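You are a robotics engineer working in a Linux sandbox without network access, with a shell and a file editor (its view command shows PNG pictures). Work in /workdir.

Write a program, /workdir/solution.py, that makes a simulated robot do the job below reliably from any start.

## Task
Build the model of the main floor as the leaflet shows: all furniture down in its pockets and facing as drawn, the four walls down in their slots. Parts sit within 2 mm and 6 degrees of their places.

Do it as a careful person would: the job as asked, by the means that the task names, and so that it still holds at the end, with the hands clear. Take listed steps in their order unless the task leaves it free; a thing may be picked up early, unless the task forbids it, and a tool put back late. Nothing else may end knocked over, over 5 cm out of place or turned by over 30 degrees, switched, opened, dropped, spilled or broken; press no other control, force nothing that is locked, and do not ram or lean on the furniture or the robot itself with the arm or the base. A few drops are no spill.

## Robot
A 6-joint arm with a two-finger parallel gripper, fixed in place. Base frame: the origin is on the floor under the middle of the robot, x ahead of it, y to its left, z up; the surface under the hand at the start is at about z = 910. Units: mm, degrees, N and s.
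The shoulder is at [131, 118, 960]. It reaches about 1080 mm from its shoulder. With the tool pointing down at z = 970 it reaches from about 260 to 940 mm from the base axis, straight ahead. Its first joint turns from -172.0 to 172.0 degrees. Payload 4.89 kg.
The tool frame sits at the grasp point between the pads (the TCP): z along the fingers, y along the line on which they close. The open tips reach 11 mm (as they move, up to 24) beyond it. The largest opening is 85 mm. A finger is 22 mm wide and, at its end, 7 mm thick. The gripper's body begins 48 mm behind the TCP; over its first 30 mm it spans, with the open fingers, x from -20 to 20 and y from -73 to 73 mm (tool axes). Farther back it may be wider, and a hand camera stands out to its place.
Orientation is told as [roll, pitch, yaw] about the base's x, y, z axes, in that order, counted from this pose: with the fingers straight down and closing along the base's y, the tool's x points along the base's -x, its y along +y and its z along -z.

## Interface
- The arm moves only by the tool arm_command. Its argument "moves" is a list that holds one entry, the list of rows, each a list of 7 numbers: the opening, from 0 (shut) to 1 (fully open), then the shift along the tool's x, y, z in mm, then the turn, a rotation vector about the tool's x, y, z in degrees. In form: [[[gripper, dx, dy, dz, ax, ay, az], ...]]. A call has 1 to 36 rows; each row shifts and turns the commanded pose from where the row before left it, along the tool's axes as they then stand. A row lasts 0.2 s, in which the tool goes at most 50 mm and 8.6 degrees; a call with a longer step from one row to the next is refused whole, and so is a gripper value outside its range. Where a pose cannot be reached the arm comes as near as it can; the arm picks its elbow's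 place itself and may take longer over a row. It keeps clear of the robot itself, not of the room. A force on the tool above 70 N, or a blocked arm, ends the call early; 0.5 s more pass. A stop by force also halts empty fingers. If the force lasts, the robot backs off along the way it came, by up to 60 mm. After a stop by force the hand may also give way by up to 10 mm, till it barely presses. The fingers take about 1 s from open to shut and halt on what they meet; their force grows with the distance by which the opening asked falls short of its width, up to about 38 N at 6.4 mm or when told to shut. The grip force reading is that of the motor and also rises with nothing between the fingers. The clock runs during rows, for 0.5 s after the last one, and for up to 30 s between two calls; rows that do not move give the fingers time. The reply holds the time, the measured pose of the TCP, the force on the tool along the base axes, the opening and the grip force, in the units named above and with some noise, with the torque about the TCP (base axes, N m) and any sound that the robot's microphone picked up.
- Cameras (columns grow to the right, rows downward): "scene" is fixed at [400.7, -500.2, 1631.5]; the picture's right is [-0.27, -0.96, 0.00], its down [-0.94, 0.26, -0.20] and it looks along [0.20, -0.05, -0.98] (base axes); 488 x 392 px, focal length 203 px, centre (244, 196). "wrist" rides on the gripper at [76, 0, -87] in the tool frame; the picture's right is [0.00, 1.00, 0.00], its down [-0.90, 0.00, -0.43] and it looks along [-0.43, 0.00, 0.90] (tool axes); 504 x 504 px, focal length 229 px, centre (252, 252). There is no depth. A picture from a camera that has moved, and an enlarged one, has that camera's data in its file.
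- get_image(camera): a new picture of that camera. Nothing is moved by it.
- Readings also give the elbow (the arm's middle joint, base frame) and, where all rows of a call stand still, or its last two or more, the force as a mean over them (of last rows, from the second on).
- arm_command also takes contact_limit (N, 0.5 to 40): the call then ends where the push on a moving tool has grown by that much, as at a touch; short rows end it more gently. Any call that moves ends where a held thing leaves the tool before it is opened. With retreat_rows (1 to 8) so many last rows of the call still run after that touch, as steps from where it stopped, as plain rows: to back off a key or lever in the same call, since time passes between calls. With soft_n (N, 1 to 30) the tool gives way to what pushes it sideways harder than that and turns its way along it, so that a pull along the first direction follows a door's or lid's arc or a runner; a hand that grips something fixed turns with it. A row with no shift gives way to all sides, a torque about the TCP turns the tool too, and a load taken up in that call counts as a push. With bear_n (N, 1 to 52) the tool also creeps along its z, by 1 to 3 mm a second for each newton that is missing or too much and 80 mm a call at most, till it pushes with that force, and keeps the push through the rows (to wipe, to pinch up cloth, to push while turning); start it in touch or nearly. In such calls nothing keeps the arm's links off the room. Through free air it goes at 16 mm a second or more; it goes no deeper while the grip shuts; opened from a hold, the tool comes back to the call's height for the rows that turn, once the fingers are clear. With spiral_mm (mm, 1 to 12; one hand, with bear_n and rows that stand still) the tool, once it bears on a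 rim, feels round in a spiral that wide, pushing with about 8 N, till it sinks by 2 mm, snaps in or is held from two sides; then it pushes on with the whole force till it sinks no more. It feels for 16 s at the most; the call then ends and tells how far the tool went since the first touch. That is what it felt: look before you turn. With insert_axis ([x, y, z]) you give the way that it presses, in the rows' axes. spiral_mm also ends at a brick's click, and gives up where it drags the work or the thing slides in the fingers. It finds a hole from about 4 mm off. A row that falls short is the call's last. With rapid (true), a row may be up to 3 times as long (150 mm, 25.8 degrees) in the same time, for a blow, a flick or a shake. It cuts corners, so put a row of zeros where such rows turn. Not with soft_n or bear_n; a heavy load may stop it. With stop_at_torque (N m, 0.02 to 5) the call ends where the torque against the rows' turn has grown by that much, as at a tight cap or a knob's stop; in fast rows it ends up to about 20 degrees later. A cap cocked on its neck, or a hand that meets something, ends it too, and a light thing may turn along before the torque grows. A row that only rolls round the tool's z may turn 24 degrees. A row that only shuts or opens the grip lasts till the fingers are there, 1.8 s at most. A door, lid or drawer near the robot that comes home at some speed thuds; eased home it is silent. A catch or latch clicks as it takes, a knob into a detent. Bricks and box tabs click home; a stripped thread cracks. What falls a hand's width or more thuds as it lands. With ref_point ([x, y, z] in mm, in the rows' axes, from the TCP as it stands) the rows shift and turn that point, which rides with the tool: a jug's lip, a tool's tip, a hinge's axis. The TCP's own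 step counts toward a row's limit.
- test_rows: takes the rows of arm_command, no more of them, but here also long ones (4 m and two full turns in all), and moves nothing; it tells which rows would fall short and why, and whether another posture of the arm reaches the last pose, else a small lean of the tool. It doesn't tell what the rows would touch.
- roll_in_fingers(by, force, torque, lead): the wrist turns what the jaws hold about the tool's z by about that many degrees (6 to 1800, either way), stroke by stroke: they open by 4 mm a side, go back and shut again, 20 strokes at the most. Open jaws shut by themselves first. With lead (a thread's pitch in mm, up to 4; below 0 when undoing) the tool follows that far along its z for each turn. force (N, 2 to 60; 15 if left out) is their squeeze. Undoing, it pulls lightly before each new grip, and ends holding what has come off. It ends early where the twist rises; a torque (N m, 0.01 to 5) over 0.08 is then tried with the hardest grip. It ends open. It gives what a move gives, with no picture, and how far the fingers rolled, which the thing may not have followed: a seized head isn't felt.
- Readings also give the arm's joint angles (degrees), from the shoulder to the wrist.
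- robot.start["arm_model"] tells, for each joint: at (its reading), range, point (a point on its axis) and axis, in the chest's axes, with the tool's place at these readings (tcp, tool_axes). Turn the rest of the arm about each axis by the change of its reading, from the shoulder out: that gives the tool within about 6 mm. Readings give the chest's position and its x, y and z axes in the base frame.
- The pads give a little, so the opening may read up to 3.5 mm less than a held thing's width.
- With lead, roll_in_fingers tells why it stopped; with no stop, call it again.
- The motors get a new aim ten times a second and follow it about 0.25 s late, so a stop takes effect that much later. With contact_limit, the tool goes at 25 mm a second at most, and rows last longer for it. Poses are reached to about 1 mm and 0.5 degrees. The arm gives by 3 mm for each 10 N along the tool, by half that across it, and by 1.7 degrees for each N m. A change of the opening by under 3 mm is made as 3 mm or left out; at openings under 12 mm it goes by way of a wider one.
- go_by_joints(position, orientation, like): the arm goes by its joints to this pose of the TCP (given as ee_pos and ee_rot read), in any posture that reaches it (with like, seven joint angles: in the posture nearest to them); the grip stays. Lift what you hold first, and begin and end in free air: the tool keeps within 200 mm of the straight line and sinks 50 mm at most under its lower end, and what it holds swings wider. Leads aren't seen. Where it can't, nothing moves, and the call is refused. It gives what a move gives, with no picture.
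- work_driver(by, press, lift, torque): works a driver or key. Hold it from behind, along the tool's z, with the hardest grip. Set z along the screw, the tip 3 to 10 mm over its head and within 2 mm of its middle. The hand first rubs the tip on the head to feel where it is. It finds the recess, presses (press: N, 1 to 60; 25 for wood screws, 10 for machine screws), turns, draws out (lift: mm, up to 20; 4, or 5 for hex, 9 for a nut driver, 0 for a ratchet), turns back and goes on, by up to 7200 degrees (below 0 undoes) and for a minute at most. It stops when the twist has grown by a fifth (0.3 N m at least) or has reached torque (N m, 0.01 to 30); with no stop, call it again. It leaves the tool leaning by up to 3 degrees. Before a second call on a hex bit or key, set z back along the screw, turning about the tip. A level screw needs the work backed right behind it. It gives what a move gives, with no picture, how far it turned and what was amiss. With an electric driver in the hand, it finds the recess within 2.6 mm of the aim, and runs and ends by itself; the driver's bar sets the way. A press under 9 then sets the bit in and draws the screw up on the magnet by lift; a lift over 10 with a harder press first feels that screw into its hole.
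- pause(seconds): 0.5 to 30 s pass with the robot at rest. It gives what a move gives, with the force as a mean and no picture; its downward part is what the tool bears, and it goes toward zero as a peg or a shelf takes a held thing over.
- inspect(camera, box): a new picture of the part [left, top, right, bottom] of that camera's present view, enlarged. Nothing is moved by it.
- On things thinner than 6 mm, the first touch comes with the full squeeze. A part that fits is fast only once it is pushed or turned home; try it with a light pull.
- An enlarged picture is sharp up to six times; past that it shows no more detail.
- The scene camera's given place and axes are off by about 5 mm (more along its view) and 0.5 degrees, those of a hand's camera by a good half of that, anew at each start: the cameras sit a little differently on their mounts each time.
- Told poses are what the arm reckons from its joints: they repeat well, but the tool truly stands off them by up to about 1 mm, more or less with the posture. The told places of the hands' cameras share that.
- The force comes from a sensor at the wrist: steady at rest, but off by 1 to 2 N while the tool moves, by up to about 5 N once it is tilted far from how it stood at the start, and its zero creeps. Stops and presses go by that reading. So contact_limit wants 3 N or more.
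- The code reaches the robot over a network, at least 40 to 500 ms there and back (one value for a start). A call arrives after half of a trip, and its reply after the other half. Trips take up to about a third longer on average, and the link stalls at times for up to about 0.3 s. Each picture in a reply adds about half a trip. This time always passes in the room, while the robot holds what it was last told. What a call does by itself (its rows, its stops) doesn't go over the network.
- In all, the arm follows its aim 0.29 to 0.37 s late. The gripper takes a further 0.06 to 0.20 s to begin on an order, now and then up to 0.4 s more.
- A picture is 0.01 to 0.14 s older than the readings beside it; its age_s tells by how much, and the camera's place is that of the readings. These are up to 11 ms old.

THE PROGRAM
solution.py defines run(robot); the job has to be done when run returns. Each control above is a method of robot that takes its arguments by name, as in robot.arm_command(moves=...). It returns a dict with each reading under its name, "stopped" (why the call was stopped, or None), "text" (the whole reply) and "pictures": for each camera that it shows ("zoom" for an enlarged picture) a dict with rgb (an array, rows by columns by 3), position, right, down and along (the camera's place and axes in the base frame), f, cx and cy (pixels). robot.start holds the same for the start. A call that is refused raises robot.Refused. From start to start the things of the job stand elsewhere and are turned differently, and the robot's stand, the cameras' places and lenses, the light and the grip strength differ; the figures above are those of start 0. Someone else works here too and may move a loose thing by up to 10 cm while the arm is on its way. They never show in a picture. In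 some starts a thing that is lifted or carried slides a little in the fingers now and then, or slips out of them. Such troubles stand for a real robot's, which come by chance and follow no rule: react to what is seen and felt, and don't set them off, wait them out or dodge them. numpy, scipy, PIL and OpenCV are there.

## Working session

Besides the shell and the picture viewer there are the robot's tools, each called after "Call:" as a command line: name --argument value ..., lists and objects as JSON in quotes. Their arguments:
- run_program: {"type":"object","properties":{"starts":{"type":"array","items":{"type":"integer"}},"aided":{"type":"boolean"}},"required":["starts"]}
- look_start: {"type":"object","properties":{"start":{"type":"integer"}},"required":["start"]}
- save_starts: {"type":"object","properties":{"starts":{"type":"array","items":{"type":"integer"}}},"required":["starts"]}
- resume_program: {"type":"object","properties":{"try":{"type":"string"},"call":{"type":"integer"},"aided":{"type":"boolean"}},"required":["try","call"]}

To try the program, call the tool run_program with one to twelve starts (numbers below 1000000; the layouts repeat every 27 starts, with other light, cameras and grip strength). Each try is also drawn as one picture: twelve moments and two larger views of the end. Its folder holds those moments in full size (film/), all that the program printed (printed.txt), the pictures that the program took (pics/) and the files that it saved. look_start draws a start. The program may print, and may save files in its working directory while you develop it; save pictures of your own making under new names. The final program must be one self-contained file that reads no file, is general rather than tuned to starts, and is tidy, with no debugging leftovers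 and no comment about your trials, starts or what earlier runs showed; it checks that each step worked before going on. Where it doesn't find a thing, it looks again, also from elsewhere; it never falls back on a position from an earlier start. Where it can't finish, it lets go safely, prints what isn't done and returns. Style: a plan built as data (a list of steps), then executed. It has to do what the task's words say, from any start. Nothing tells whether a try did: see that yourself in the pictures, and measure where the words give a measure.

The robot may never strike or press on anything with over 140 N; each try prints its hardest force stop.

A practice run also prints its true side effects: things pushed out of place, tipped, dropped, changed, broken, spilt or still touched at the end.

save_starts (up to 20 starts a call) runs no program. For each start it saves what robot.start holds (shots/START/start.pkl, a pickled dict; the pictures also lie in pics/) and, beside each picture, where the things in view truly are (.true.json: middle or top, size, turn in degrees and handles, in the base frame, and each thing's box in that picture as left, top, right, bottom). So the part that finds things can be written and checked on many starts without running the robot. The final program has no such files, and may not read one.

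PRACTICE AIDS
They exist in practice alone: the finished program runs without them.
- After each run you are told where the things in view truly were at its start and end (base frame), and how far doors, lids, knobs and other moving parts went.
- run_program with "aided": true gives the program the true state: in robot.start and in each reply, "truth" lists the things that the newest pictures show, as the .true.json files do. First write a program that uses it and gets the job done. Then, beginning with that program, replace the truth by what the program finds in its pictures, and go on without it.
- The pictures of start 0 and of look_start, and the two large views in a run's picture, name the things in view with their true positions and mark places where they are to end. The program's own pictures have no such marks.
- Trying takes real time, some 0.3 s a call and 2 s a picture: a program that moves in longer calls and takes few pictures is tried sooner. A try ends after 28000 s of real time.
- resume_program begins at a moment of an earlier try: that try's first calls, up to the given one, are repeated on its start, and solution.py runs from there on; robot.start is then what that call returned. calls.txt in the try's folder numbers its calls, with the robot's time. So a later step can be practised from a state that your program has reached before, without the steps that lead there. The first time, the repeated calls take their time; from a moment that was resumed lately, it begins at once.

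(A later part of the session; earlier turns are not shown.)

```bash
cd /workdir && cat src/60_arm.py src/70_hand.py src/80_room.py
```

```text
# ------------------------------------------------- the arm and what it may hit

SHOULDER = np.array([60.0, 0.0, 960.0])
UPPER_ARM, FOREARM, SIDE, WRIST, HAND = 425.0, 392.2, 134.0, 100.0, 242.0
JOINT_RANGE = np.array([(-107, -28, 9, -55, 22, -172), (110, 108, 155, 215, 158, 172)])
JOINT_SWEEP = np.array([11.0, 11.0, 7.0, 4.5, 4.0, 1.6])    # mm that a degree sweeps, roughly
DOWN = pose(np.diag([-1.0, 1.0, -1.0]))
LENS = shift(76, 0, -87.5)
WIDEST = 85.2


def about_axis(degrees, radius, z):
    return (SHOULDER + radius * heading(degrees)) * (1, 1, 0) + z * Z


def joints_for(tools):
    """Joint angles (elbow up) for tool poses; NaN where one is out of reach."""
    x, z = tools[..., :3, 0], tools[..., :3, 2]
    wrist = tools[..., :3, 3] - HAND * z - SHOULDER
    with np.errstate(invalid="ignore"):
        q1 = np.arctan2(wrist[..., 1], wrist[..., 0]) - np.arcsin(SIDE / norm(wrist[..., :2], axis=-1))
        out = np.stack([np.cos(q1), np.sin(q1), 0 * q1], -1)
        pitch = np.arctan2(-(z * out).sum(-1), -z[..., 2])
        link = np.cos(pitch)[..., None] * out - np.sin(pitch)[..., None] * Z
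        r, h = ((wrist - WRIST * link) * out).sum(-1), (wrist - WRIST * link)[..., 2]
        q3 = np.arccos((r * r + h * h - UPPER_ARM ** 2 - FOREARM ** 2) / (2 * UPPER_ARM * FOREARM))
        q2 = np.arctan2(r, h) - np.arctan2(FOREARM * np.sin(q3), UPPER_ARM + FOREARM * np.cos(q3))
        q5 = np.arccos((z * np.cross(Z, out)).sum(-1))
        q6 = np.arctan2((np.cross(x, link) * z).sum(-1), -(link * x).sum(-1))
    return np.degrees(np.stack([q1, q2, q3, q2 + q3 - pitch, q5, q6], -1))


def within_range(joints):
    """Whether the joints allow these angles, and the elbow keeps off the robot's body behind the shoulder."""
    q1, q2, q3 = joints.T[:3]
    off_body = (q2 > np.interp(q1, (-95, -82, 30, 60), (-8, -28, -28, -11))) & ((q1 > -84) | (q2 + q3 > 72))
    return off_body & ((joints >= JOINT_RANGE[0]) & (joints <= JOINT_RANGE[1])).all(-1)


def arm_at(joints):
    """For rows of joint angles: the tool's poses, and balls (x, y, z, radius) that cover the links."""
    q1, q2, q3, q4, q5, q6 = np.radians(np.atleast_2d(joints)).T[..., None]
    out, side, pitch = np.cos(q1) * X + np.sin(q1) * Y, np.cos(q1) * Y - np.sin(q1) * X, q2 + q3 - q4
    elbow = SHOULDER + UPPER_ARM * (np.sin(q2) * out + np.cos(q2) * Z)
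    cuff = elbow + FOREARM * (np.sin(q2 + q3) * out + np.cos(q2 + q3) * Z)
    link = np.cos(pitch) * out - np.sin(pitch) * Z
    wrist = cuff + SIDE * side + WRIST * link
    z = np.cos(q5) * side - np.sin(q5) * (np.sin(pitch) * out + np.cos(pitch) * Z)
    x = -np.cos(q6) * link - np.sin(q6) * np.cross(z, link)
    tools = np.tile(np.eye(4), (len(z), 1, 1))
    tools[:, :3] = np.stack([x, np.cross(z, x), z, wrist + HAND * z], -1)
    links = [(SHOULDER + 110 * side, SHOULDER + 162 * side, 60, 2),
             (SHOULDER + 138 * side, elbow + 138 * side, 60, 11), (elbow + 27 * side, elbow + 147 * side, 68, 4),
             (elbow + 7 * side, cuff + 7 * side, 55, 16), (cuff - 13 * side, cuff + SIDE * side, 55, 6),
             (cuff + SIDE * side, wrist + 10 * link, 52, 5), (wrist - 20 * z, wrist + 110 * z, 46, 6)]
    balls = [np.c_[a + t * (b - a), np.full(len(z), radius)]
             for a, b, radius, count in links for t in np.linspace(0, 1, count)]
    return tools, np.stack(balls, 1)


def tip_reach(opening):
    """How far the finger tips reach beyond the TCP."""
    return np.sqrt(57.5 ** 2 - (opening / 2 - 5.7) ** 2) - 33


@functools.cache
def hand_shape(opening):
    """The gripper in the tool's frame. The first four pieces are the pads and their backs."""
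    y, tip = opening / 2, tip_reach(opening)
    knuckle, low = 55 + 7 * opening / WIDEST, -63 - 24 * (opening / WIDEST) ** 2
    finger = [(11, y, y + 7, tip - 37.5, tip), (8, y + 7, y + 13.5, tip - 37.5, tip - 7),
              (14, y + 1, y + 31, tip - 56, tip - 37.5), (19.5, y + 1.5, y + 14, tip - 56, tip - 39),
              (14, y + 20, (y + 25 + knuckle) / 2 + 7, min(low, tip - 66), tip - 47),
              (14, 30, knuckle + 7, -92, min(low + 8, tip - 66)), (19.5, 0, y + 8, -80, min(tip - 56, -46))]
    pieces = [box(-half, half, *sorted((s * y0, s * y1)), z0, z1, BLACK)
              for half, y0, y1, z0, z1 in finger for s in (-1, 1)]
    return Shape(*pieces, box(-30, 30, -44, 44, -100, -68, BLACK), post(0, 0, 39, -145, -78, BLACK),
                 box(-54, -30, -20, 20, -126, -80, BLACK), box(30, 70, -12, 12, -132, -104, BLACK),
                 box(64, 100, -18, 18, -120, -86, BLACK))


@functools.cache
def balls_of(shape, margin=0.0, first=0):
    """Balls (x, y, z, radius) that fill a shape's solid pieces, from this one on."""
    balls = []
    for kind, lo, hi in list(zip(shape.kind, shape.lo, shape.hi))[first:]:
        radius = min((hi - lo).min() / 2, 12.0)
        if kind == HOLE or radius < 0.8:
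            continue
        step = max(1.7 * radius, 6.0)
        middles = lattice(*[np.linspace(a + radius, b - radius, int(np.ceil((b - a - 2 * radius) / step)) + 1)
                            for a, b in zip(lo, hi)])
        if kind == POST:
            axis, room = (lo + hi)[:2] / 2, (hi[0] - lo[0]) / 2 - radius
            away = middles[:, :2] - axis
            middles[:, :2] = axis + unit(away) * np.minimum(norm(away, axis=1), room)[:, None]
        else:
            balls += [[*corner, margin] for corner in lattice(*zip(lo, hi))]
        balls += [[*middle, radius + margin] for middle in middles]
    return np.array(balls)


def carried(tools, balls):
    """Balls that ride on each of these poses."""
    middles = balls[:, :3] @ tools[:, :3, :3].transpose(0, 2, 1) + tools[:, None, :3, 3]
    return np.dstack([middles, np.broadcast_to(balls[:, 3], middles.shape[:2])])


def room_for(balls, bodies, enough=40.0):
    """For each set of balls, its least distance from the bodies, if that is less than enough."""
    least = np.full(len(balls), enough)
    owner, flat = np.repeat(np.arange(len(balls)), balls.shape[1]), balls.reshape(-1, 4)
    lowest, highest = flat[:, :3] - flat[:, 3:] - enough, flat[:, :3] + flat[:, 3:] + enough
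    for shape, where in bodies:
        corners = apply(where, shape.corners)
        near = np.flatnonzero(lowest[:, 2] < corners[:, 2].max())
        near = near[((lowest[near] < corners.max(0)) & (highest[near] > corners.min(0))).all(1)]
        if len(near):
            distance = shape.distance(apply(inv(where), flat[near, :3])) - flat[near, 3]
            np.minimum.at(least, owner[near], distance)
    return least


@dataclass
class Space:
    """The bodies (shape, pose) among which the arm moves, with this opening and load (shape, pose in the tool)."""
    bodies: list
    opening: float
    load: tuple = None

    def room(self, joints):
        """For rows of joint angles: the clearance, below zero for a clash, and the hand's lowest height."""
        joints = np.atleast_2d(joints)
        allowed = within_range(joints)
        tools, links = arm_at(np.nan_to_num(joints))
        hand = carried(tools, balls_of(hand_shape(round(self.opening)), 1.0))
        if self.load:
            hand = np.hstack([hand, carried(tools @ self.load[1], balls_of(self.load[0]))])
        room = np.minimum(room_for(np.hstack([links[:, 2:], hand]), self.bodies),
                          4 * room_for(links[:, :2], self.bodies))
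        own = norm(hand[:, ::5, None, :3] - links[:, None, 4:31:2, :3], axis=3) - links[:, None, 4:31:2, 3]
        allowed &= own.min((1, 2)) > 25
        return np.where(allowed, room, -99.0), (hand[..., 2] - hand[..., 3]).min(1)

    def room_along(self, *tools):
        """The least clearance on straight lines through these tool poses."""
        joints = joints_for(np.array(straight(tools, 9.0)))
        if not within_range(joints).all() or abs(np.diff(joints, axis=0)).max(initial=0) > 20:
            return -99.0
        return self.room(joints)[0].min()

    def route(self, start, goal, cruise):
        """Joint angles along a free way, above the cruise height where it can be; None if there is none."""
        ends = np.array([start, goal])
        tools = arm_at(ends)[0]
        inward = unit((SHOULDER - tools[:, :3, 3]) * (1, 1, 0))
        nodes = [start, goal]
        for tool, way in zip(tools, inward):
            for rise in (40, 90, 160, 260):
                lifted = joints_for(np.array([shift(*(rise * Z + back * way)) @ tool for back in range(0, 300, 20)]))
                nodes += list(lifted[within_range(lifted)][:1])
        nodes += [(q1, q2, 80, 80 + q2, 90, q6) for q1, *_, q6 in (*ends, ends.mean(0)) for q2 in (0, 18)]
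        nodes += list((ends[np.arange(40) % 2] + HALTON[:40] * (8, 9, 16, 20, 16, 25) - (0, 7, 0, 0, 0, 0)))
        nodes = np.array(nodes)
        room = self.room(nodes)[0]
        keep = (room > 4) | (np.arange(len(nodes)) < 2)
        nodes, room = nodes[keep], room[keep]
        cost = norm((nodes[:, None] - nodes) * JOINT_SWEEP, axis=2) + 30
        legs = {}
        for _ in range(150):
            total, before = csgraph.dijkstra(cost, indices=1, return_predecessors=True)
            if total[0] > 1e6:
                return None
            way = [0]
            while way[-1] != 1:
                way.append(before[way[-1]])
            unchecked = [leg for leg in zip(way, way[1:]) if leg not in legs]
            if not unchecked:
                return np.vstack([legs[leg] for leg in zip(way, way[1:])])
            for a, b in unchecked:
                joints = np.linspace(nodes[a], nodes[b], int(cost[a, b] / 10))
                clear, lowest = self.room(joints)
                run = norm(np.diff(arm_at(joints)[0][:, :2, 3], axis=0), axis=1)
                cost[a, b] += 3 * run @ (lowest[1:] < cruise) + 2 * np.maximum(20 - clear, 0).sum()
                cost[a, b] = cost[b, a] = 1e7 if clear.min() < min(4, room[a], room[b]) - 0.5 else cost[a, b]
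                legs[a, b], legs[b, a] = joints, joints[::-1]
        return None

    def low_route(self, start, goal):
        """Joint angles along a free way that keeps a load as low as it can; None if there is none."""
        ends = arm_at([start, goal])[0]
        distance, angle = gap(*ends)
        tools = arm_at(np.linspace(start, goal, int(max(distance / 30, angle / 10)) + 3))[0]
        tools[:, :3, 3] = np.linspace(*ends[:, :3, 3], len(tools))
        aside = heading(bearing((ends[1] - ends[0])[:, 3]) + 90)

        def joints_at(nodes):
            """A node is a step of the way, a lane (6 is the middle one) and a storey."""
            poses = np.array([blend(tools[int(i)], tools[int(np.ceil(i))], i % 1) for i in nodes[:, 0]])
            poses[:, :3, 3] += np.outer(nodes[:, 1] - 6, 35 * aside) + np.outer(nodes[:, 2], 22 * Z)
            return joints_for(poses)

        size, first, last = (len(tools), 13, 9), (0, 6, 0), (len(tools) - 1, 6, 0)
        nodes = lattice(*map(np.arange, size))
        room = np.hstack([self.room(joints_at(part))[0] for part in np.array_split(nodes, len(tools))]).reshape(size)
        toll = np.where(room > min(8, room[first], room[last]) - 0.1, 1, np.inf)
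        toll *= 1 + np.arange(9) + np.maximum(20 - room, 0) / 2
        steps = lattice(*[(-1, 0, 1)] * 3)
        to_go = np.full(size, np.inf)
        for _ in range(sum(size) + 20):
            to_go[last] = 0
            padded = np.pad(to_go, 1, constant_values=np.inf)
            options = np.array([np.roll(padded, -step, (0, 1, 2))[1:-1, 1:-1, 1:-1] + toll * (norm(step) + 0.01)
                                for step in steps])
            to_go = options.min(0)
        if np.isinf(to_go[first]):
            return None
        way = [first]
        while way[-1] != last:
            way.append(tuple(way[-1] + steps[options[(slice(None), *way[-1])].argmin()]))
        fine = np.vstack([*(np.linspace(a, b, 5, endpoint=False) for a, b in zip(way, way[1:])), last])
        for width in (9, 5, 1):
            padded = np.pad(fine, ((width // 2, width // 2), (0, 0)), "edge")
            joints = joints_at(ndimage.uniform_filter1d(padded, width, axis=0).clip(0, np.subtract(size, 1)))
            if self.room(joints)[0].min() > min(7, room[first], room[last]) - 1:
                return joints
        return None


def straight(tools, step):
    """Poses on straight lines through these, at most step mm and 0.17 step degrees apart."""
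    poses = [tools[0]]
    for a, b in zip(tools, tools[1:]):
        distance, angle = gap(a, b)
        count = max(int(np.ceil(max(distance, angle / 0.17) / step)), 1)
        poses += [blend(a, b, (i + 1) / count) for i in range(count)]
    return poses


# ------------------------------------------------------ driving the robot

class Trouble(Exception):
    """Something did not go as it should."""


def camera_of(picture):
    u, _, v = np.linalg.svd(np.c_[picture["right"], picture["down"], picture["along"]])
    return pose(u @ v, picture["position"])


class Hand:
    """The robot, moved by poses in the base frame."""

    def __init__(self, robot):
        self.robot, self.reply = robot, robot.start
        self.aim, self.asked = self.tool, WIDEST    # the commanded pose, as well as it is known, and opening
        self.lens = inv(self.tool) @ camera_of(robot.start["pictures"]["wrist"])
        self.focal = robot.start["pictures"]["wrist"]["f"]
        self.mount = np.eye(4)      # the camera's true pose, seen from its told pose

    @property
    def tool(self):
        rotation = Rotation.from_euler("xyz", self.reply["ee_rot"], degrees=True).as_matrix()
        return pose(rotation, self.reply["ee_pos"]) @ DOWN

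    @property
    def joints(self):
        return joints_for(self.tool)

    @property
    def opening(self):
        return float(np.clip(self.reply["opening"], 0, WIDEST))

    def send(self, rows, **options):
        grip = float(np.clip(self.asked / WIDEST, 0, 1))
        try:
            self.reply = self.robot.arm_command(moves=[[[grip, *map(float, row)] for row in rows]], **options)
        except self.robot.Refused as refusal:
            raise Trouble(f"a move was refused: {refusal}") from None
        return self.reply["stopped"]

    def follow(self, tools, **options):
        """Goes through these poses, a row for each, and comes to rest. Returns why it stopped, if it did."""
        aims = [self.aim, *tools, tools[-1], tools[-1]]
        rows = [to_vector(inv(a) @ b) for a, b in zip(aims, aims[1:])]
        for first in range(0, len(rows), 36):
            stopped = self.send(rows[first:first + 36], **options)
            if stopped or gap(self.tool, aims[min(first + 36, len(rows))])[0] > 15:
                self.aim = self.tool
                return stopped or "the arm fell short"
        self.aim = blend(tools[-1], self.tool, min(0.5 + gap(aims[0], tools[-1])[0] / 200, 1))
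        return None

    def line(self, *tools, step=12.0, **options):
        return self.follow(straight([self.aim, *tools], step)[1:], **options)

    def travel(self, joints, space):
        """Follows a route, the more slowly the less room it has."""
        tools, pace = arm_at(joints)[0], np.clip(1.2 * space.room(joints)[0], 14, 46)
        rows = [self.aim]
        for tool, following, step in zip(tools, tools[1:], ndimage.minimum_filter1d(pace, 7)):
            distance, angle = gap(rows[-1], following)
            if max(distance, angle / 0.17) > step:
                rows.append(tool)
        return self.follow(straight([*rows, tools[-1]], 47)[1:])

    def feel_in(self):
        """Feels round in a spiral, pushing lightly downward, till the load sinks into its hole."""
        self.send([np.zeros(6)] * 3, bear_n=9, spiral_mm=3, insert_axis=(-self.tool[2, :3]).tolist())
        self.aim = self.tool

    def grip(self, opening):
        self.asked = opening
        self.send([np.zeros(6)])
        return self.opening

    def picture(self, target, radius):
        """A view from the hand's camera, enlarged to so many mm around the target."""
        x, y, depth = apply(inv(self.tool @ self.lens @ self.mount), target)
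        half = float(np.clip(self.focal * radius * norm((x, y, depth)) / depth ** 2, 42, 251))
        u, v = np.clip(252 + self.focal * np.array([x, y]) / depth, half, 504 - half).tolist()
        picture = self.robot.inspect(camera="wrist", box=[u - half, v - half, u + half, v + half])["pictures"]["zoom"]
        fingers = Shape(*hand_shape(round(self.opening)).grown(1.2)[:14])
        return View(picture, camera_of(picture) @ self.mount, [(fingers, self.tool)])


# ------------------------------------------------ what stands on the table

@dataclass(eq=False)
class Thing:
    kind: Kind
    pose: np.ndarray
    step: Step = None       # the step by which it is built in
    view: View = None       # a close view from above that is yet to be used
    measured: bool = False  # whether it was examined since it last may have moved
    known: bool = False     # whether its kind is beyond doubt
    tumbled: bool = False   # whether it may have come to lie any way up
    refused: tuple = ()     # grasps that have failed on it where it is

    @property
    def body(self):
        return self.kind.shape, self.pose

    @property
    def centre(self):
        return apply(self.pose, self.kind.shape.centre)


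def slab(towards, near, top):
    """A body that begins so far from the arm's first axis, in this direction."""
    return Shape(box(near, 1600, -1500, 1500, 600, top, STONE)), flat_pose(*SHOULDER[:2], 0, towards)


class Workplace:
    """The hand, what is known of the things around it, and the ways to look at them."""

    def __init__(self, robot):
        self.hand, self.things, self.level = Hand(robot), [], TABLE_HEIGHT
        self.edge = 0.0, 400.0      # direction and distance of the table's near edge
        self.unseen = []            # space that may hold things not yet found
        self.load = self.grasp = None       # the part in the fingers, and how it is held
        self.fallen = None          # a part that has slipped out and is yet to be looked for
        eye = robot.start["pictures"]["scene"]["position"]
        self.scene_camera = Shape(box(-40, 40, -40, 40, -30, 60, BLACK)), shift(*eye)

    @property
    def table(self):
        return slab(*self.edge, self.level)

    def bodies(self, *but):
        return [thing.body for thing in self.things if thing not in but]

    def near(self, point, *but):
        """The bodies that may hide or touch something at this point."""
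        return [thing.body for thing in self.things
                if thing not in but and norm(thing.centre - point) < thing.kind.shape.radius + 190]

    def space(self):
        bodies = [self.table, self.scene_camera, *self.unseen, *self.bodies(self.load)]
        load = self.load and (self.load.kind.shape, inv(self.grasp.tool))
        return Space(bodies, max(self.hand.opening, self.hand.asked), load)

    def go(self, tool):
        space = self.space()
        ends = self.hand.joints, joints_for(tool)
        joints = space.low_route(*ends) if self.load else None
        if joints is None:
            joints = space.route(*ends, self.level + WALL_HEIGHT + 20)
        stopped = "there is no free way" if joints is None else self.hand.travel(joints, space)
        self.check_load()
        if stopped:
            raise Trouble(f"the arm did not get there: {stopped}")

    def carry(self, *tools, **options):
        self.hand.line(*tools, **options)
        self.check_load()

    def check_load(self):
        if self.load:
            self.load.pose = self.hand.tool @ inv(self.grasp.tool)
            if self.hand.opening < self.grasp.width / 2:
                self.load, self.fallen = None, self.load
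                raise Trouble("it slipped out of the fingers")

    def viewpoints(self, target, distance, slant, azimuths, roll=180, points=None, blockers=()):
        """Tool poses, best first, from which the camera sees the points at a target about as wished."""
        a, b, c, d, e, f = HALTON.T
        slants, aside = np.clip(slant + 55 * b ** 3, 0, 62), 180 * a ** 3
        distances = distance * 1.7 ** (0.6 * c ** 3 + 0.4 * c ** 4)
        angles = np.c_[np.resize(azimuths, len(a)) + aside, 180 - slants, roll * d]
        sight = Rotation.from_euler("ZYZ", angles, degrees=True)
        tools = np.tile(np.eye(4), (len(a), 1, 1))
        tools[:, :3, :3] = (sight * Rotation.from_euler("YX", np.c_[8 + 8 * e, 12 * f], degrees=True)).as_matrix()
        eyes = target - distances[:, None] * sight.apply(Z)
        tools[:, :3, 3] = eyes - tools[:, :3, :3] @ self.hand.lens[:3, 3]
        joints = joints_for(tools)
        cost = (((slants - slant) / 12) ** 2 + (np.log(distances / distance) / 0.25) ** 2 + (aside / 25) ** 2
                + norm((joints - self.hand.joints) * JOINT_SWEEP, axis=1) / 400 + 3 * (1 + tools[:, 2, 2]))
        reachable = np.flatnonzero(within_range(joints))
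        order, space, chosen = reachable[np.argsort(cost[reachable])], self.space(), []
        for first in range(0, len(order), 40):
            batch = order[first:first + 40]
            for i in batch[space.room(joints[batch])[0] > 15]:
                chosen.append((cost[i] + (0 if points is None else 25 * hidden(points, eyes[i], blockers)), i))
            if chosen and min(chosen)[0] < cost[batch[-1]]:
                break
        return [tools[i] for _, i in sorted(chosen)]

    def look(self, target, radius, *wishes, **more):
        """Goes where the target can be seen, and takes a picture of so many mm around it."""
        for tool in self.viewpoints(target, *wishes, **more)[:4]:
            with contextlib.suppress(Trouble):
                self.go(tool)
                return self.hand.picture(target, radius)
        raise Trouble("there is no place to look from")

    def looks(self, wishes):
        """The views for as many of these wishes as can be met."""
        views = []
        for wish in wishes:
            with contextlib.suppress(Trouble):
                views.append(self.look(*wish))
        return views
```

```bash
cd /workdir && cat src/81_survey.py; cat dev/w6.py dev/w4.py
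```

```text
ALL_ROUND = tuple(range(0, 360, 30))
BASE_VIEWS = ((0, 8), (90, 8), (-90, 8), (160, 10), (20, 45), (-80, 45))    # azimuth and slant


class Surveyor(Workplace):
    """Finds the table, the base, the leaflet and the parts, and finds again what has moved."""

    def __init__(self, robot):
        super().__init__(robot)
        self.base = None
        self.mistaken = []      # sightings that a closer look did not bear out

    def survey(self):
        bearings = (-45, 0, 45)
        self.unseen = [slab(b, near, self.level + height) for b in bearings
                       for near, height in ((560, LEAFLET_HEIGHT), (330, WALL_HEIGHT))]
        scene = self.hand.robot.start["pictures"]["scene"]
        scene = View(scene, camera_of(scene))
        self.find_base(scene, self.looks((about_axis(b, 620, self.level), 2000, 540, 33, [b], 10) for b in bearings))
        self.find_edge()
        self.find_leaflet(scene)
        for attempt in range(3):
            self.sweep(attempt)
            if not self.missing():
                break

    @property
    def ahead(self):
        return bearing(self.base.centre - SHOULDER)

    def find_edge(self):
        self.edge = self.ahead, 200.0
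        view = self.look(about_axis(self.ahead, 360, self.level), 2000, 400, 0, [self.ahead], 10)
        towards, distance, clear = spot_edge(view, self.ahead)
        if clear > 0.3:
            self.edge = towards, distance - 4

    def find_leaflet(self, scene):
        """Finds the leaflet, which stands taller than all else, and measures it with the hand's camera."""
        score, where = spot_leaflet(scene, self.ahead, self.level)
        guesses = [apply(where, LEAFLET.shape.centre)] if score > 0.6 else []
        guesses += [about_axis(self.ahead + aside, 1000, self.level + 130) for aside in (20, -20, 0, 40, -40)]
        for guess in guesses:
            for view in self.looks([(guess, 420, 560, 58, [bearing(guess - SHOULDER)], 10)]):
                score, where = spot_leaflet(view, self.ahead, self.level)
                if score > 0.6:
                    match = align([view], LEAFLET.shape, where, (4, 4, 1, 0, 0, 1), step=8, frame=shift(*where[:3, 3]))
                    self.things.append(Thing(LEAFLET, match.pose))
                    return
        raise Trouble("the leaflet was not found")

    def find_base(self, scene, views):
        """Finds the base in wide views, then measures it and the camera's mount from close by."""
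        proposals = Chart([scene, *views], flat_pose(400, 0, self.level, 0), (550, 900), 7).proposals(BASE)[:4]
        matches = [align(views, BASE.shape, where, (10, 10, 3, 0, 0, 3), step=5) for where in proposals]
        for match in sorted(matches, key=lambda match: -match.evidence()):
            middle = apply(match.pose, BASE_TOP * Z)
            ahead = bearing(middle - SHOULDER)
            close = self.looks((middle, 190, 370, slant, [ahead + azimuth], 10) for azimuth, slant in BASE_VIEWS)
            if len(close) >= 3:
                where = align(close, BASE.shape, match.pose, (5, 5, 2, 0, 0, 1.5), step=4).pose
                mount, where, support = calibrate(close, where)
                if support > 0.55:
                    self.hand.mount, self.level, self.base = self.hand.mount @ mount, where[2, 3], Thing(BASE, where)
                    self.things.append(self.base)
                    return
        raise Trouble("the base was not found")

    def track_base(self, views, at, *but):
        """Corrects the base's pose, and that of what is built in, by views of a point of it."""
        others, frame = self.near(at, self.base, *but), pose(self.base.pose[:3, :3], at)
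        first, *more = (align(views, BASE.shape, self.base.pose @ shift(x), (wide, wide, 1, 0, 0, wide / 4), others,
                              frame, step=2) for x, wide in ((0, 1.5), (0, 4), (-5, 3), (5, 3)))
        match = max([first, *(m for m in more if m.support > first.support + 0.015)], key=lambda m: m.support)
        if match.support > 0.45:
            self.move_base(match.pose)
        return match.support > 0.45 or match.count < 60

    def survey_base(self):
        """Views of the base with what is built in, by which it is found anew if it has moved."""
        before, centre = self.base.pose, self.base.centre
        views = self.looks((centre, 250, 400, 12, [self.ahead + azimuth]) for azimuth in (0, 120, 240))
        if self.track_base(views, centre):
            return views
        for where in Chart(views, shift(*before[:3, 3]), (150, 150), 4).proposals(BASE)[:4]:
            self.move_base(align(views, BASE.shape, where, (6, 6, 1, 0, 0, 2), step=4).pose)
            if self.track_base(views, self.base.centre):
                return views
        self.move_base(before)
        raise Trouble("the base was not found again")

    def move_base(self, where):
        change = where @ inv(self.base.pose)
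        for thing in self.things:
            if thing.step or thing is self.base:
                thing.pose = change @ thing.pose

    def over_base(self, point):
        return covers(*self.base.body, point)

    def missing(self):
        """The kinds of the parts whose places are not known; a family goes by its first kind."""
        count = collections.Counter(family(step.kind)[0] for step in PLAN)
        return list((count - collections.Counter(family(thing.kind)[0] for thing in self.things)).elements())

    def sweep(self, attempt, fallen=False):
        """Looks over the whole table for the missing parts; three attempts in a row look from different places."""
        span, further, slant = ((55, 0, 0), (62, 70, 12), (69, -50, 24))[attempt % 3]
        ahead, wishes = self.ahead, []
        for ring, out in enumerate(np.array([470, 700, 930]) + further):
            for aside in spaced(-span, span, np.degrees(310 / out))[::(-1) ** ring]:
                wishes.append((about_axis(ahead + aside, out, self.level), 230, 410, slant, ALL_ROUND))
        self.search(self.high_looks(wishes), shift(*about_axis(ahead, 650, 0)) @ turn(Z, ahead), (500, 950), fallen)

    def search_around(self, point, reach, fallen):
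        """Looks for the missing parts within reach of a point."""
        spot, outward = np.r_[point[:2], self.level], bearing(point - SHOULDER)
        views = self.high_looks((spot, reach + 20, 230 + reach, 15, [outward + azimuth]) for azimuth in (0, 120, 240))
        self.search(views, shift(*point[:2]), (reach + 30, reach + 30), fallen)

    def high_looks(self, wishes):
        """Views for which the arm stays above all that may stand on the table unseen."""
        self.unseen = [slab(*self.edge, self.level + WALL_HEIGHT)]
        views = self.looks(wishes)
        self.unseen = []
        return views

    def search(self, views, frame, half, fallen):
        """Adds the missing parts that these views show: walls first, since they hide the rest."""
        charts = {floor: Chart(views, shift(z=self.level + floor) @ frame, half, 2.5)
                  for floor in ((0, BASE_TOP) if fallen else (0,))}

        @functools.cache
        def sighter(kind, way_up, floor):
            proposals = charts[floor].proposals(kind, way_up)
            if kind.rest and way_up:
                return (self.sighting_of_plate(views, kind, where) for where in proposals[:2])
            return (self.sighting(views, kind, where, fallen) for where in proposals
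                    if self.over_base(where[:3, 3]) == bool(floor) and self.has_room(kind, where))

        furniture = list(dict.fromkeys(step.kind for step in PLAN if not step.kind.rest))
        for kinds in ([MIRROR_WALL], [WIDE_WALL], furniture):
            sightings = []
            for least in (0.55, 0.45, 0.4):
                for kind, floor in itertools.product(set(kinds) & set(self.missing()), charts):
                    for way_up in range(len(ways_up(kind)) if fallen else 1):
                        sightings += itertools.islice(sighter(kind, way_up, floor), self.missing().count(kind) + 1)
                for score, thing in sorted(sightings, key=lambda sighting: -sighting[0]):
                    wanted = score > least and family(thing.kind)[0] in self.missing()
                    if wanted and self.has_room(thing.kind, thing.pose):
                        self.add(thing)
            if fallen and WIDE_WALL in kinds:
                self.track_rests(views, self.rests())

    def add(self, thing):
        """Takes note of a part, and of the rest with which a wall was sighted."""
        if thing.kind.rest and not thing.tumbled and not self.seat_of(thing.kind, thing.pose):
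            rest = Thing(thing.kind.rest, thing.pose @ inv(thing.kind.stance))
            self.things = [other for other in self.things
                           if other not in self.rests() or not clashes(*rest.body, [other.body])] + [rest]
        self.things.append(thing)

    def rests(self):
        return [thing for thing in self.things if any(thing.kind is step.kind.rest for step in PLAN)]

    def track_rests(self, views, rests):
        """Corrects the poses of rests, which a wall may have nudged, and forgets those that are gone."""
        for rest in rests:
            shape, others = rest.kind.shape, self.near(rest.centre, rest)
            seen_in = best_views(views, shape, rest.pose, others, 3)
            first, *more = (align(seen_in, shape, rest.pose @ shift(y=y), (wide, wide, 0.3, 0, 0, wide), others, step=3)
                            for y, wide in ((0, 1.5), (0, 8), (-20, 8), (20, 8)))
            match = max([first, *more], key=lambda match: match.evidence() + 10 * (match is first))
            if match.support > 0.45 and match.count > 40:
                rest.pose = match.pose
            elif first.support < 0.25 and first.count > 150 and not self.load:
                self.things.remove(rest)

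    def seat_of(self, kind, where):
        """The base or the rest in or on which a part stands in this pose; None if there is none."""
        corners = apply(where, kind.shape.corners)
        if not kind.rest:
            return self.base if self.over_base(corners.mean(0)) else None
        foot = corners[np.argsort(corners[:, 2])[:4]].mean(0)
        if abs(where[2, 1]) > 0.2 or foot[2] > self.level + BASE_TOP + 2:
            return None
        return next((seat for seat in (self.base, *self.rests()) if covers(*seat.body, foot)), None)

    def has_room(self, kind, where):
        centre = apply(where, kind.shape.centre)
        firm = self.near(centre, *(self.rests() if kind.rest else ()))
        return not (clashes(kind.shape, where, firm) or any(
            thing.kind in family(kind) and norm(thing.centre - centre) < 6 for thing in self.mistaken))

    def sighting(self, views, kind, where, fallen):
        """A proposal fitted to the views, and how well it agrees with them in edges and colours."""
        thing = Thing(kind, where)
        others = self.near(thing.centre)
        views = best_views(views, kind.shape, where, others, 3)
        others += [(kind.rest.shape, where @ inv(kind.stance))] if kind.rest else []
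        level = not fallen or kind.rest
        spread = (2, 2, 0.3, 0, 0, 100 / max(kind.shape.radius, 25)) if level else (2, 2, 2, 5, 5, 5)
        match = self.identify(views, thing, spread, others, 15)
        return likelihood(views, thing.kind.shape, match, others), thing

    def sighting_of_plate(self, views, kind, where):
        """The same for a wall that has fallen, by its outline alone."""
        shape, others = plate(kind), self.near(apply(where, kind.shape.centre))
        views, match = best_views(views, shape, where, [], 3), Match(where)
        for spread, hiding in ((5, []), (2.5, []), (1.5, others)):
            match = align(views, shape, match.pose, [spread] * 6, hiding, step=shape.radius / 15)
        return likelihood(views, shape, match, others), Thing(kind, match.pose, tumbled=True)

    def identify(self, views, thing, spread, others, fineness):
        """Fits a thing to the views, trying the kinds and facings that could be taken for it."""
        step = thing.kind.shape.radius / fineness
        if thing.kind.rest:     # a wall's long edges fit anywhere along it: its ends have to be sought
            shape = plate(thing.kind)
            rough = align(views, shape, thing.pose, spread, others, thing.pose, step).pose
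            thing.pose = max((align(views, shape, rough @ shift(x), (12, 0.3, *np.minimum(spread[2:], 0.5)), others,
                                    rough, step) for x in (0, -30, 30, -60, 60)), key=Match.evidence).pose
        best = first = align(views, *thing.body, spread, others, thing.pose, step)
        thing.pose, bar = first.pose, first.evidence() + 0.04 * abs(first.evidence()) + 2
        if first.support < 0.22:
            return first
        known = [thing.kind, *(other.kind for other in self.things if other.step)]
        kinds = [thing.kind, *(kind for kind in family(thing.kind) if not thing.known and kind not in known)]
        for kind, turned in [(kind, turned) for kind in kinds for turned in doubles(kind, thing.tumbled)][1:]:
            match = align(views, kind.shape, first.pose @ turned, np.minimum(spread, 3), others, first.pose, step)
            if match.evidence() > bar:
                thing.kind, thing.pose, best, bar = kind, match.pose, match, match.evidence()
        return best

    def examine(self, thing):
        """Measures a part from close by. If it is not there, it is searched for nearby."""
        shape, centre = thing.kind.shape, thing.centre
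        sight = dict(points=apply(thing.pose, shape.edges(shape.radius / 3)[0]), blockers=self.near(centre, thing))
        radius, distance = max(1.25 * shape.radius, 50), 190 + 0.7 * shape.radius
        faces = [bearing(thing.pose[:, 1]) + angle for angle in (160, 200, -20, 20)[:2 if thing.tumbled else 4]]
        views = [self.look(centre, radius, distance, 42, faces, **sight),
                 thing.view or self.look(centre, radius, distance, 10, ALL_ROUND, **sight)]
        if self.over_base(centre):
            self.track_base(views, centre, thing)
        others, thing.view = self.near(centre, thing), None
        tries = []
        for spread in ((2, 2, 2, 4, 1, 1.5) if thing.kind.rest else (2, 2, 2, 1.5, 1.5, 3), (5, 5, 5, 6, 6, 8)):
            trial = replace(thing)
            tries.append((self.identify(views, trial, spread, others, 25).support, trial))
            if tries[-1][0] > 0.7:
                break
        support, best = max(tries, key=lambda entry: entry[0])
        if support > 0.5:
            thing.kind, thing.pose, thing.measured, thing.known = best.kind, best.pose, True, support > 0.7
            return
        self.mistaken.append(thing)
        self.lose(thing)

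    def lose(self, thing, fallen=False):
        """Forgets a part's place and looks for it there, ever more widely."""
        self.things.remove(thing)
        before = set(self.things)
        for reach, lying in ((160 if thing.kind.rest else 130, fallen), (250, True)):
            if family(thing.kind)[0] in self.missing():
                self.search_around(thing.centre, reach, lying)
        for wall_found in (found for found in self.things if found.tumbled and found not in before):
            flips = (wall_found.pose @ turn_about(plate(wall_found.kind).centre, axis, 180) for axis in (0 * X, X, Y, Z))
            wall_found.pose = min(flips, key=lambda where: gap(where, thing.pose)[1])
import sys;A=sys.argv[1:];sys.argv=sys.argv[:1]
exec(open('/workdir/dev/w4.py').read())
for name in A:
    k=[x.kind for x in PLAN if x.kind.name.startswith(name)][0];step=[x for x in PLAN if x.kind is k][0]
    for u,st in enumerate(stances(k)):
        if not u: continue
        res=[];t0=time.time()
        for x,y,yaw in ((450,400,20),(700,-600,130),(850,380,250)):
            b=scene(STATES[4]);b.things=[t for t in b.things if not t.step or PLAN.index(t.step)<PLAN.index(step)]
            t=Thing(k,flat_pose(x,y,b.level,yaw)@st);b.things.append(t);c=chain(b,t,step,5)
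            res.append(c[-1][:4] if c[-1][0] in 'BL' else 'ok');res[-1]+=str(len(c))
        print(name,u,st[2,:3].round(2),res,'%.0fs'%(time.time()-t0),flush=True)
# plans for the fallen walls found by w2
exec(open('/workdir/dev/post.py').read())
def describe(b,a,z):
    seat=b.seat_of(a.site.kind,z.site.where)
    return 'at(%d,%d) lean%.0f bite%d tw%d open%.0f elev%.0f cost %.1f+%.1f+%.1f -> %s up%.0f'%(*apply(a.grasp.tool,15*Z)[[0,2]],np.degrees(np.arccos(-a.grasp.tool[2,2])),a.grasp.bite,a.site.twist,a.opening,np.degrees(np.arcsin(-a.tool[2,2])),a.grasp.cost,a.cost,z.cost,seat.kind.name if seat else 'table',z.site.where[2,2])
def chain(b,t,step,n=4):
    out=[]
    for k in range(n):
        t0=time.time()
        try: a,z=b.plan(t,step)
        except Blocked: return out+['BLOCKED %.0fs'%(time.time()-t0)]
        out.append(describe(b,a,z)+' %.0fs'%(time.time()-t0));t.pose=z.site.where
        if b.seat_of(t.kind,t.pose) is b.base: return out
    return out+['LOOP']
def scene(S):
    K=KINDS;T=[]
    for n,w,i in S['things']:
        T.append(Thing(K[n],np.array(w),step=None if i is None else PLAN[i]))
        if T[-1].kind.rest: T.append(Thing(T[-1].kind.rest,T[-1].pose@inv(T[-1].kind.stance)))
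    cam=dict(right=X,down=Y,along=Z,position=S['scene'],f=S['focal']);b=builder(dict(wrist=cam,scene=cam),T);b.edge=S['edge'];return b
if __name__=='__main__' and len(sys.argv)>1:
  for d,name,kn,w in pickle.load(open(f'/workdir/dev/{sys.argv[1]}.pkl','rb')):
    b=scene([s for s in STATES if d.endswith(s['name'][3:])][0]);t=[t for t in b.things if t.kind.name==name][0];t.pose=w
    print(d,name,t.centre.round(),'tilt %.0f'%np.degrees(np.arccos(w[2,2])));print('   '+'\n   '.join(chain(b,t,[x for x in PLAN if x.kind is t.kind][0])),flush=True)
```

```bash
cd /workdir && cat src/50_search.py; cat dev/ed.py
```

```text
# ------------------------------------------------------ searching the table

def likeness(hue, colour, loose=1.0):
    """How well hues agree with a colour, from 0 to 1."""
    wanted = np.log(colour).astype(np.float32) @ TO_HUE
    spread = np.array([0.17 * loose, 0.03, 0.035], np.float32) + 0.17 * abs(wanted)
    return 1 / (1 + 0.5 * (((hue - wanted) / spread) ** 2).sum(-1)) ** 2


def grounded(shape, rotation):
    """The pose in which a shape, so turned, stands on z = 0 with its middle over the origin."""
    corners = apply(rotation, shape.corners)
    return shift(*-corners.mean(0)[:2], -corners[:, 2].min()) @ rotation


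@functools.cache
def stances(kind):
    """The ways in which a kind can rest, upright first: furniture on a level top, a wall in a rest."""
    if kind.rest:
        return [kind.stance @ grounded(plate(kind), turn(Y, angle)) for angle in (0, 90, -90, 180)]
    hull, balls = ConvexHull(kind.shape.edges(2.0)[0]), balls_of(kind.shape)
    weight = np.average(balls[:, :3], axis=0, weights=balls[:, 3] ** 3)
    found = [kind.stance]
    for corners, (*normal, offset) in zip(hull.points[hull.simplices], hull.equations):
        shares = np.linalg.lstsq(np.c_[(corners[1:] - corners[0]).T, normal], weight - corners[0], rcond=None)[0][:2]
        known = max((stance @ turn(Z, angle))[2, :3] @ np.negative(normal) for stance in found for angle in kind.same)
        if shares.min() >= 0 and shares.sum() <= 1 and known < 0.93:
            lying = pose(Rotation.align_vectors([-Z], [normal])[0].as_matrix())
            found.append(shift(*apply(lying, weight) * (-1, -1, 0) - offset * Z) @ lying)
    return found


@functools.cache
def ways_up(kind):
    """The poses in which a kind is looked for. A wall that has fallen may lean on something at any angle."""
    if not kind.rest:
        return stances(kind)
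    leans = [turn(X, angle) for angle in (0, 18, 33, 46, 57, 68, 79, 90)]
    leans += [turn(Y, angle) @ turn(X, 90) for angle in np.degrees(np.array([12, 24]) / plate(kind).hi[0, 0])]
    poses = [grounded(plate(kind), lean) for lean in leans]
    return [kind.stance, *poses, shift(z=35) @ poses[7]]


@functools.cache
def pattern(kind, way_up):
    """What shows of a kind from above: (x, y, z, direction) on its flat edges, and (x, y, z, colour) on its tops."""
    stance = ways_up(kind)[way_up]
    bodies = [(kind.shape, stance)]
    if kind.rest:
        bodies = [(plate(kind), stance)] if way_up else [*bodies, (kind.rest.shape, pose())]
    middle, radius = apply(stance, kind.shape.centre), kind.shape.radius + 15
    blank = dict(rgb=np.zeros((120, 120, 3), np.uint8), f=60 * 2000 / radius, cx=60, cy=60)
    edges = []
    for azimuth in (45, 135, 225, 315, None):
        lean = pose() if azimuth is None else turn(heading(azimuth), 18)
        view = View(blank, shift(*middle) @ lean @ shift(z=2000) @ DOWN)
        for body in bodies:
            found = Outline(view, *body, [other for other in bodies if other is not body], radius / 25)
            edges += [(*p, bearing(w)) for p, w in zip(found.points, found.ways) if abs(w[2]) < 0.6]
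    depth, body, _, colour = view.cast(bodies, view.pixels)
    inset = ndimage.distance_transform_cdt((body >= 0).reshape(120, 120), "taxicab").ravel()
    inner = inset >= min(3, inset.max())
    tops = np.c_[view.eye + view.rays(view.pixels[inner]) * depth[inner, None], colour[inner]]
    return [rows[(len(rows) * (HALTON[:count, 0] + 1) / 2).astype(int)]
            for rows, count in ((np.array(edges), 60), (tops, 30))]


class Chart:
    """Views laid onto level planes over a part of the table: what lies in a plane agrees between them."""

    def __init__(self, views, frame, half, cell):
        self.corner, self.cell = frame @ shift(-half[0], -half[1]), cell
        self.size = tuple(int(2 * h / cell) + 1 for h in half)
        self.sheets, self.layers = [(view, self.features(view)) for view in views], {}

    def features(self, view):
        """For each pixel, times its weight: hue, clearness of an edge by its doubled direction, and one."""
        gx, gy = (slope / np.exp(view.tone) for slope in view.slopes)
        gx, gy = (g - cv2.GaussianBlur(g, (0, 0), 4) for g in (gx, gy))
        xx, xy, yy = (gx * gx).sum(2), (gx * gy).sum(2), (gy * gy).sum(2)
        strength, angle = xx + yy, np.arctan2(2 * xy, xx - yy).ravel() / 2
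        strength *= np.clip(2 * strength / (ndimage.maximum_filter(strength, 5) + 1e-9), 0, 1) ** 2
        clear = cv2.dilate(strength / (strength + view.grain ** 2), np.ones((2, 2))).ravel()
        across = np.c_[np.cos(angle), np.sin(angle)]
        slant = (across * (view.pixels - view.middle)).sum(1) / view.f
        normal = np.c_[across, -slant] @ view.camera[:3, :3].T @ self.corner[:3, :2]
        doubled = 2 * np.arctan2(normal[:, 0], -normal[:, 1])
        steep = np.maximum(-unit(view.rays(view.pixels))[:, 2], 0)
        scale = (view.eye[2] - self.corner[2, 3]) / view.f
        weight = view.enlarge(view.coarse[1]).ravel() * steep ** 3 / max(scale / self.cell, 0.4)
        sheet = np.c_[view.hue.reshape(-1, 3), clear * np.cos(doubled), clear * np.sin(doubled), np.ones(len(clear))]
        sheet = (sheet * weight[:, None]).astype(np.float32).reshape(*view.rgb.shape[:2], 6)
        blur = 0.5 * self.cell / scale
        gain = np.array([1, 1, 1, max(blur, 1), max(blur, 1), 1], np.float32)
        return cv2.GaussianBlur(sheet, (0, 0), blur) * gain

    def layer(self, height):
        """The mean of the views' features in the plane so far above the table."""
        height = 2 * self.cell * round(height / 2 / self.cell)
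        if height not in self.layers:
            total = np.zeros((*self.size[::-1], 6), np.float32)
            for view, sheet in self.sheets:
                plane = (inv(view.camera) @ self.corner @ shift(z=height))[:3, [0, 1, 3]] * (self.cell, self.cell, 1)
                to_pixels = np.c_[np.eye(3)[:, :2] * view.f, np.r_[view.middle - 0.5, 1]] @ plane
                ahead = np.add.outer(np.arange(self.size[1]) * plane[2, 1], np.arange(self.size[0]) * plane[2, 0])
                flat = cv2.warpPerspective(sheet, to_pixels, self.size, flags=cv2.INTER_LINEAR | cv2.WARP_INVERSE_MAP)
                total += flat * (ahead + plane[2, 2] > 0)[..., None]
            self.layers[height] = np.ascontiguousarray((total / (total[..., 5:] + 0.05)).transpose(2, 0, 1))
        return self.layers[height]

    def spots(self):
        return apply(self.corner, lattice(*(np.arange(n) * self.cell for n in self.size[::-1]), [0])[:, [1, 0, 2]])

    def proposals(self, kind, way_up=0):
        """The poses at which a kind shows one way up, the best first."""
        edges, tops = pattern(kind, way_up)
        radius = norm(edges[:, :2], axis=1).max()
        pad = int(max(radius, norm(tops[:, :2], axis=1).max()) / self.cell) + 2
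        padded = functools.cache(lambda height, channel: np.pad(self.layer(height)[channel], pad))
        agreeing = functools.cache(lambda height, *colour: np.pad(
            likeness(self.layer(height)[:3].transpose(1, 2, 0), colour) * self.layer(height)[5], pad))
        period = 360 if way_up else 360 / len(kind.same)
        best, best_yaw = np.zeros((2, *self.size[::-1]), np.float32)

        def add(total, image, factor, x, y):
            i, j = np.round(apply(turn(Z, yaw), (x, y, 0))[:2] / self.cell).astype(int) + pad
            cv2.scaleAdd(image[j:j + self.size[1], i:i + self.size[0]], factor, total, dst=total)

        for yaw in spaced(0, period, min(12, np.degrees(1.8 * self.cell / radius))):
            edge, colour = np.zeros((2, *best.shape), np.float32)
            for x, y, z, way in edges:
                for channel, factor in enumerate(heading(2 * (way + yaw))[:2], 3):
                    add(edge, padded(round(z), channel), factor / len(edges), x, y)
            for x, y, z, *tint in tops:
                add(colour, agreeing(round(z), *tint), 1 / len(tops), x, y)
            score = np.maximum(edge, 0) * (colour + 0.15)
            best_yaw[score > best] = yaw
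            best = np.maximum(best, score)
        peaks = np.flatnonzero((best == ndimage.maximum_filter(best, 7)) & (best > 0.01))
        peaks = peaks[np.argsort(-best.ravel()[peaks])][:300]
        return [shift(*self.spots[i]) @ turn(Z, bearing(self.corner[:, 0]) + best_yaw.ravel()[i])
                @ ways_up(kind)[way_up] for i in peaks]


def clashes(shape, where, bodies, depth=3.0):
    """Whether a shape would reach so deep into one of the bodies."""
    return room_for(carried(where[None], balls_of(shape)), bodies, 1.0)[0] < -depth


def covers(shape, where, point):
    """Whether a point lies above or below a level body."""
    return shape.distance(apply(inv(where), [point]) * (1, 1, 0) + Z)[0] < 0


def best_views(views, shape, where, others, count):
    """The views that show most of a shape, and most finely."""
    points = apply(where, shape.edges(shape.radius / 3)[0])

    def worth(view):
        pixels, depth = view.project(points)
        shown = view.holds(pixels).mean()
        return shown and shown * (1 - hidden(points, view.eye, [*others, *view.hand])) * view.f / depth.mean()

    worths = np.array([worth(view) for view in views])
    return [views[i] for i in np.argsort(-worths)[:count] if worths[i] > 0.25 * worths.max()]


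def hidden(points, eye, bodies):
    """The share of these points that the bodies hide from the eye."""
    covered = np.zeros(len(points), bool)
    for shape, where in bodies:
        covered |= shape.cast(apply(inv(where), eye), (points - eye) @ where[:3, :3])[0] < 0.99
    return covered.mean()


def colour_fit(views, shape, where, others):
    """How well a shape's colours agree with the views, from 0 to 1; each colour counts by the root of its area."""
    agreements, tints = [np.zeros(0)], [np.zeros(0)]
    for view in views:
        corners = view.project(apply(where, shape.corners))[0]
        lo, hi = np.clip([corners.min(0), corners.max(0)], 1, view.size - 1)
        pixels = lo + (hi - lo) * (HALTON[:900, :2] + 1) / 2
        _, body, face, colour = view.cast([(shape, where), *others, *view.hand], pixels)
        own = body == 0
        if own.any():
            upward = abs(where[2, face[own] % 3]) > 0.7
            seen = view.read(view.hue, pixels[own])
            agreements.append(np.where(upward, likeness(seen, colour[own]), likeness(seen, colour[own], 1.7)))
            tints.append(colour[own].sum(1))
    _, group, sizes = np.unique(np.hstack(tints), return_inverse=True, return_counts=True)
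    weight = 1 / np.sqrt(sizes[group] + 10)
    return weight @ np.hstack(agreements) / (weight.sum() + 1e-9)


def likelihood(views, shape, match, others):
    """How well a match is borne out by edges and colours; true ones come to about 0.6."""
    return match.support * min(match.count / 70, 1) * (0.35 + colour_fit(views, shape, match.pose, others)) ** 0.5


def spot_leaflet(view, ahead, level):
    """How well, at best, the leaflet's drawings correlate with a view, and in which pose."""
    x, z = lattice(spaced(-210, 210, 5), spaced(0, 297, 5)).T
    dark = np.max([((x0 < x) & (x < x1) & (z0 < z) & (z < z1)) * d for x0, x1, z0, z1, d in LEAFLET_DRAWINGS], axis=0)
    x, z, dark = (a.reshape(21, 4, 15, 4).mean((1, 3)).ravel() for a in (x, z, dark))
    points = apply(LEAFLET.stance, np.c_[x, 0 * x, z])
    image, free = cv2.GaussianBlur(-view.tone.mean(2), (0, 0), view.f / 130), view.enlarge(view.coarse[1])

    def agreement(around, out, facing):
        feet = np.array([about_axis(angle, out, level) for angle in around])
        pixels = view.project(apply(turn(Z, facing - 90), points) + feet[:, None])[0]
        shown = view.holds(pixels) * view.read(free, pixels) + 1e-6
        a, b = (v - np.average(v, 1, shown)[:, None] for v in (view.read(image, pixels), dark + 0 * shown))
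        scores = (shown * a * b).sum(1) / np.sqrt((shown * (a * a + 0.01)).sum(1) * (shown * b * b).sum(1) + 1)
        return max(zip(scores * np.sqrt(shown.mean(1)), around, itertools.repeat(out), itertools.repeat(facing)))

    best = max(agreement(ahead + np.arange(-60, 60, 1.2), out, ahead + facing)
               for out in range(550, 1300, 22) for facing in range(-45, 46, 15))
    for zoom in (1, 0.4):
        _, around, out, facing = best
        best = max(agreement(around + zoom * np.linspace(-2, 2, 9), out + zoom * more, facing + zoom * turned)
                   for more in range(-24, 25, 8) for turned in range(-12, 13, 3))
    score, around, out, facing = best
    return score, flat_pose(*about_axis(around, out, level), facing - 90) @ LEAFLET.stance


def spot_edge(view, ahead):
    """Direction and distance of the table's near edge, seen from the arm's first axis, and how clear it is."""
    _, free, spots = view.coarse
    table = cv2.resize(likeness(view.hue, (1, 1, 1)), free.shape[::-1], interpolation=cv2.INTER_AREA)
    near = free & (norm(spots[..., :2] - view.eye[:2], axis=2) < 450)
    table, spots, best = table[near], spots[near] - SHOULDER, []
    distances = np.arange(150, 420, 3)
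    for towards in ahead + np.arange(-35, 36):
        beyond = spots @ heading(towards) - distances[:, None]
        inside, outside = (((side * beyond > 0) & (side * beyond < 40)) for side in (1, -1))
        step = inside @ table / (inside.sum(1) + 10) - (outside @ table + 10) / (outside.sum(1) + 10)
        best.append((step.max(), towards, distances[step.argmax()]))
    clear, towards, distance = max(best)
    return towards, distance, clear
def sub(f,a,b,n=1):
    p='/workdir/src/'+f if '/' not in f else f
    import glob
    p=glob.glob(p+'*')[0];s=open(p).read()
    assert s.count(a)==n,(f,a[:60],s.count(a))
    open(p,'w').write(s.replace(a,b))
def between(f,a,z,b):
    import glob
    p=glob.glob('/workdir/src/'+f+'*')[0];s=open(p).read()
    assert s.count(a)==1,(f,a,s.count(a));i=s.index(a);j=s.index(z,i) if z else len(s)
    open(p,'w').write(s[:i]+b+s[j:])
```

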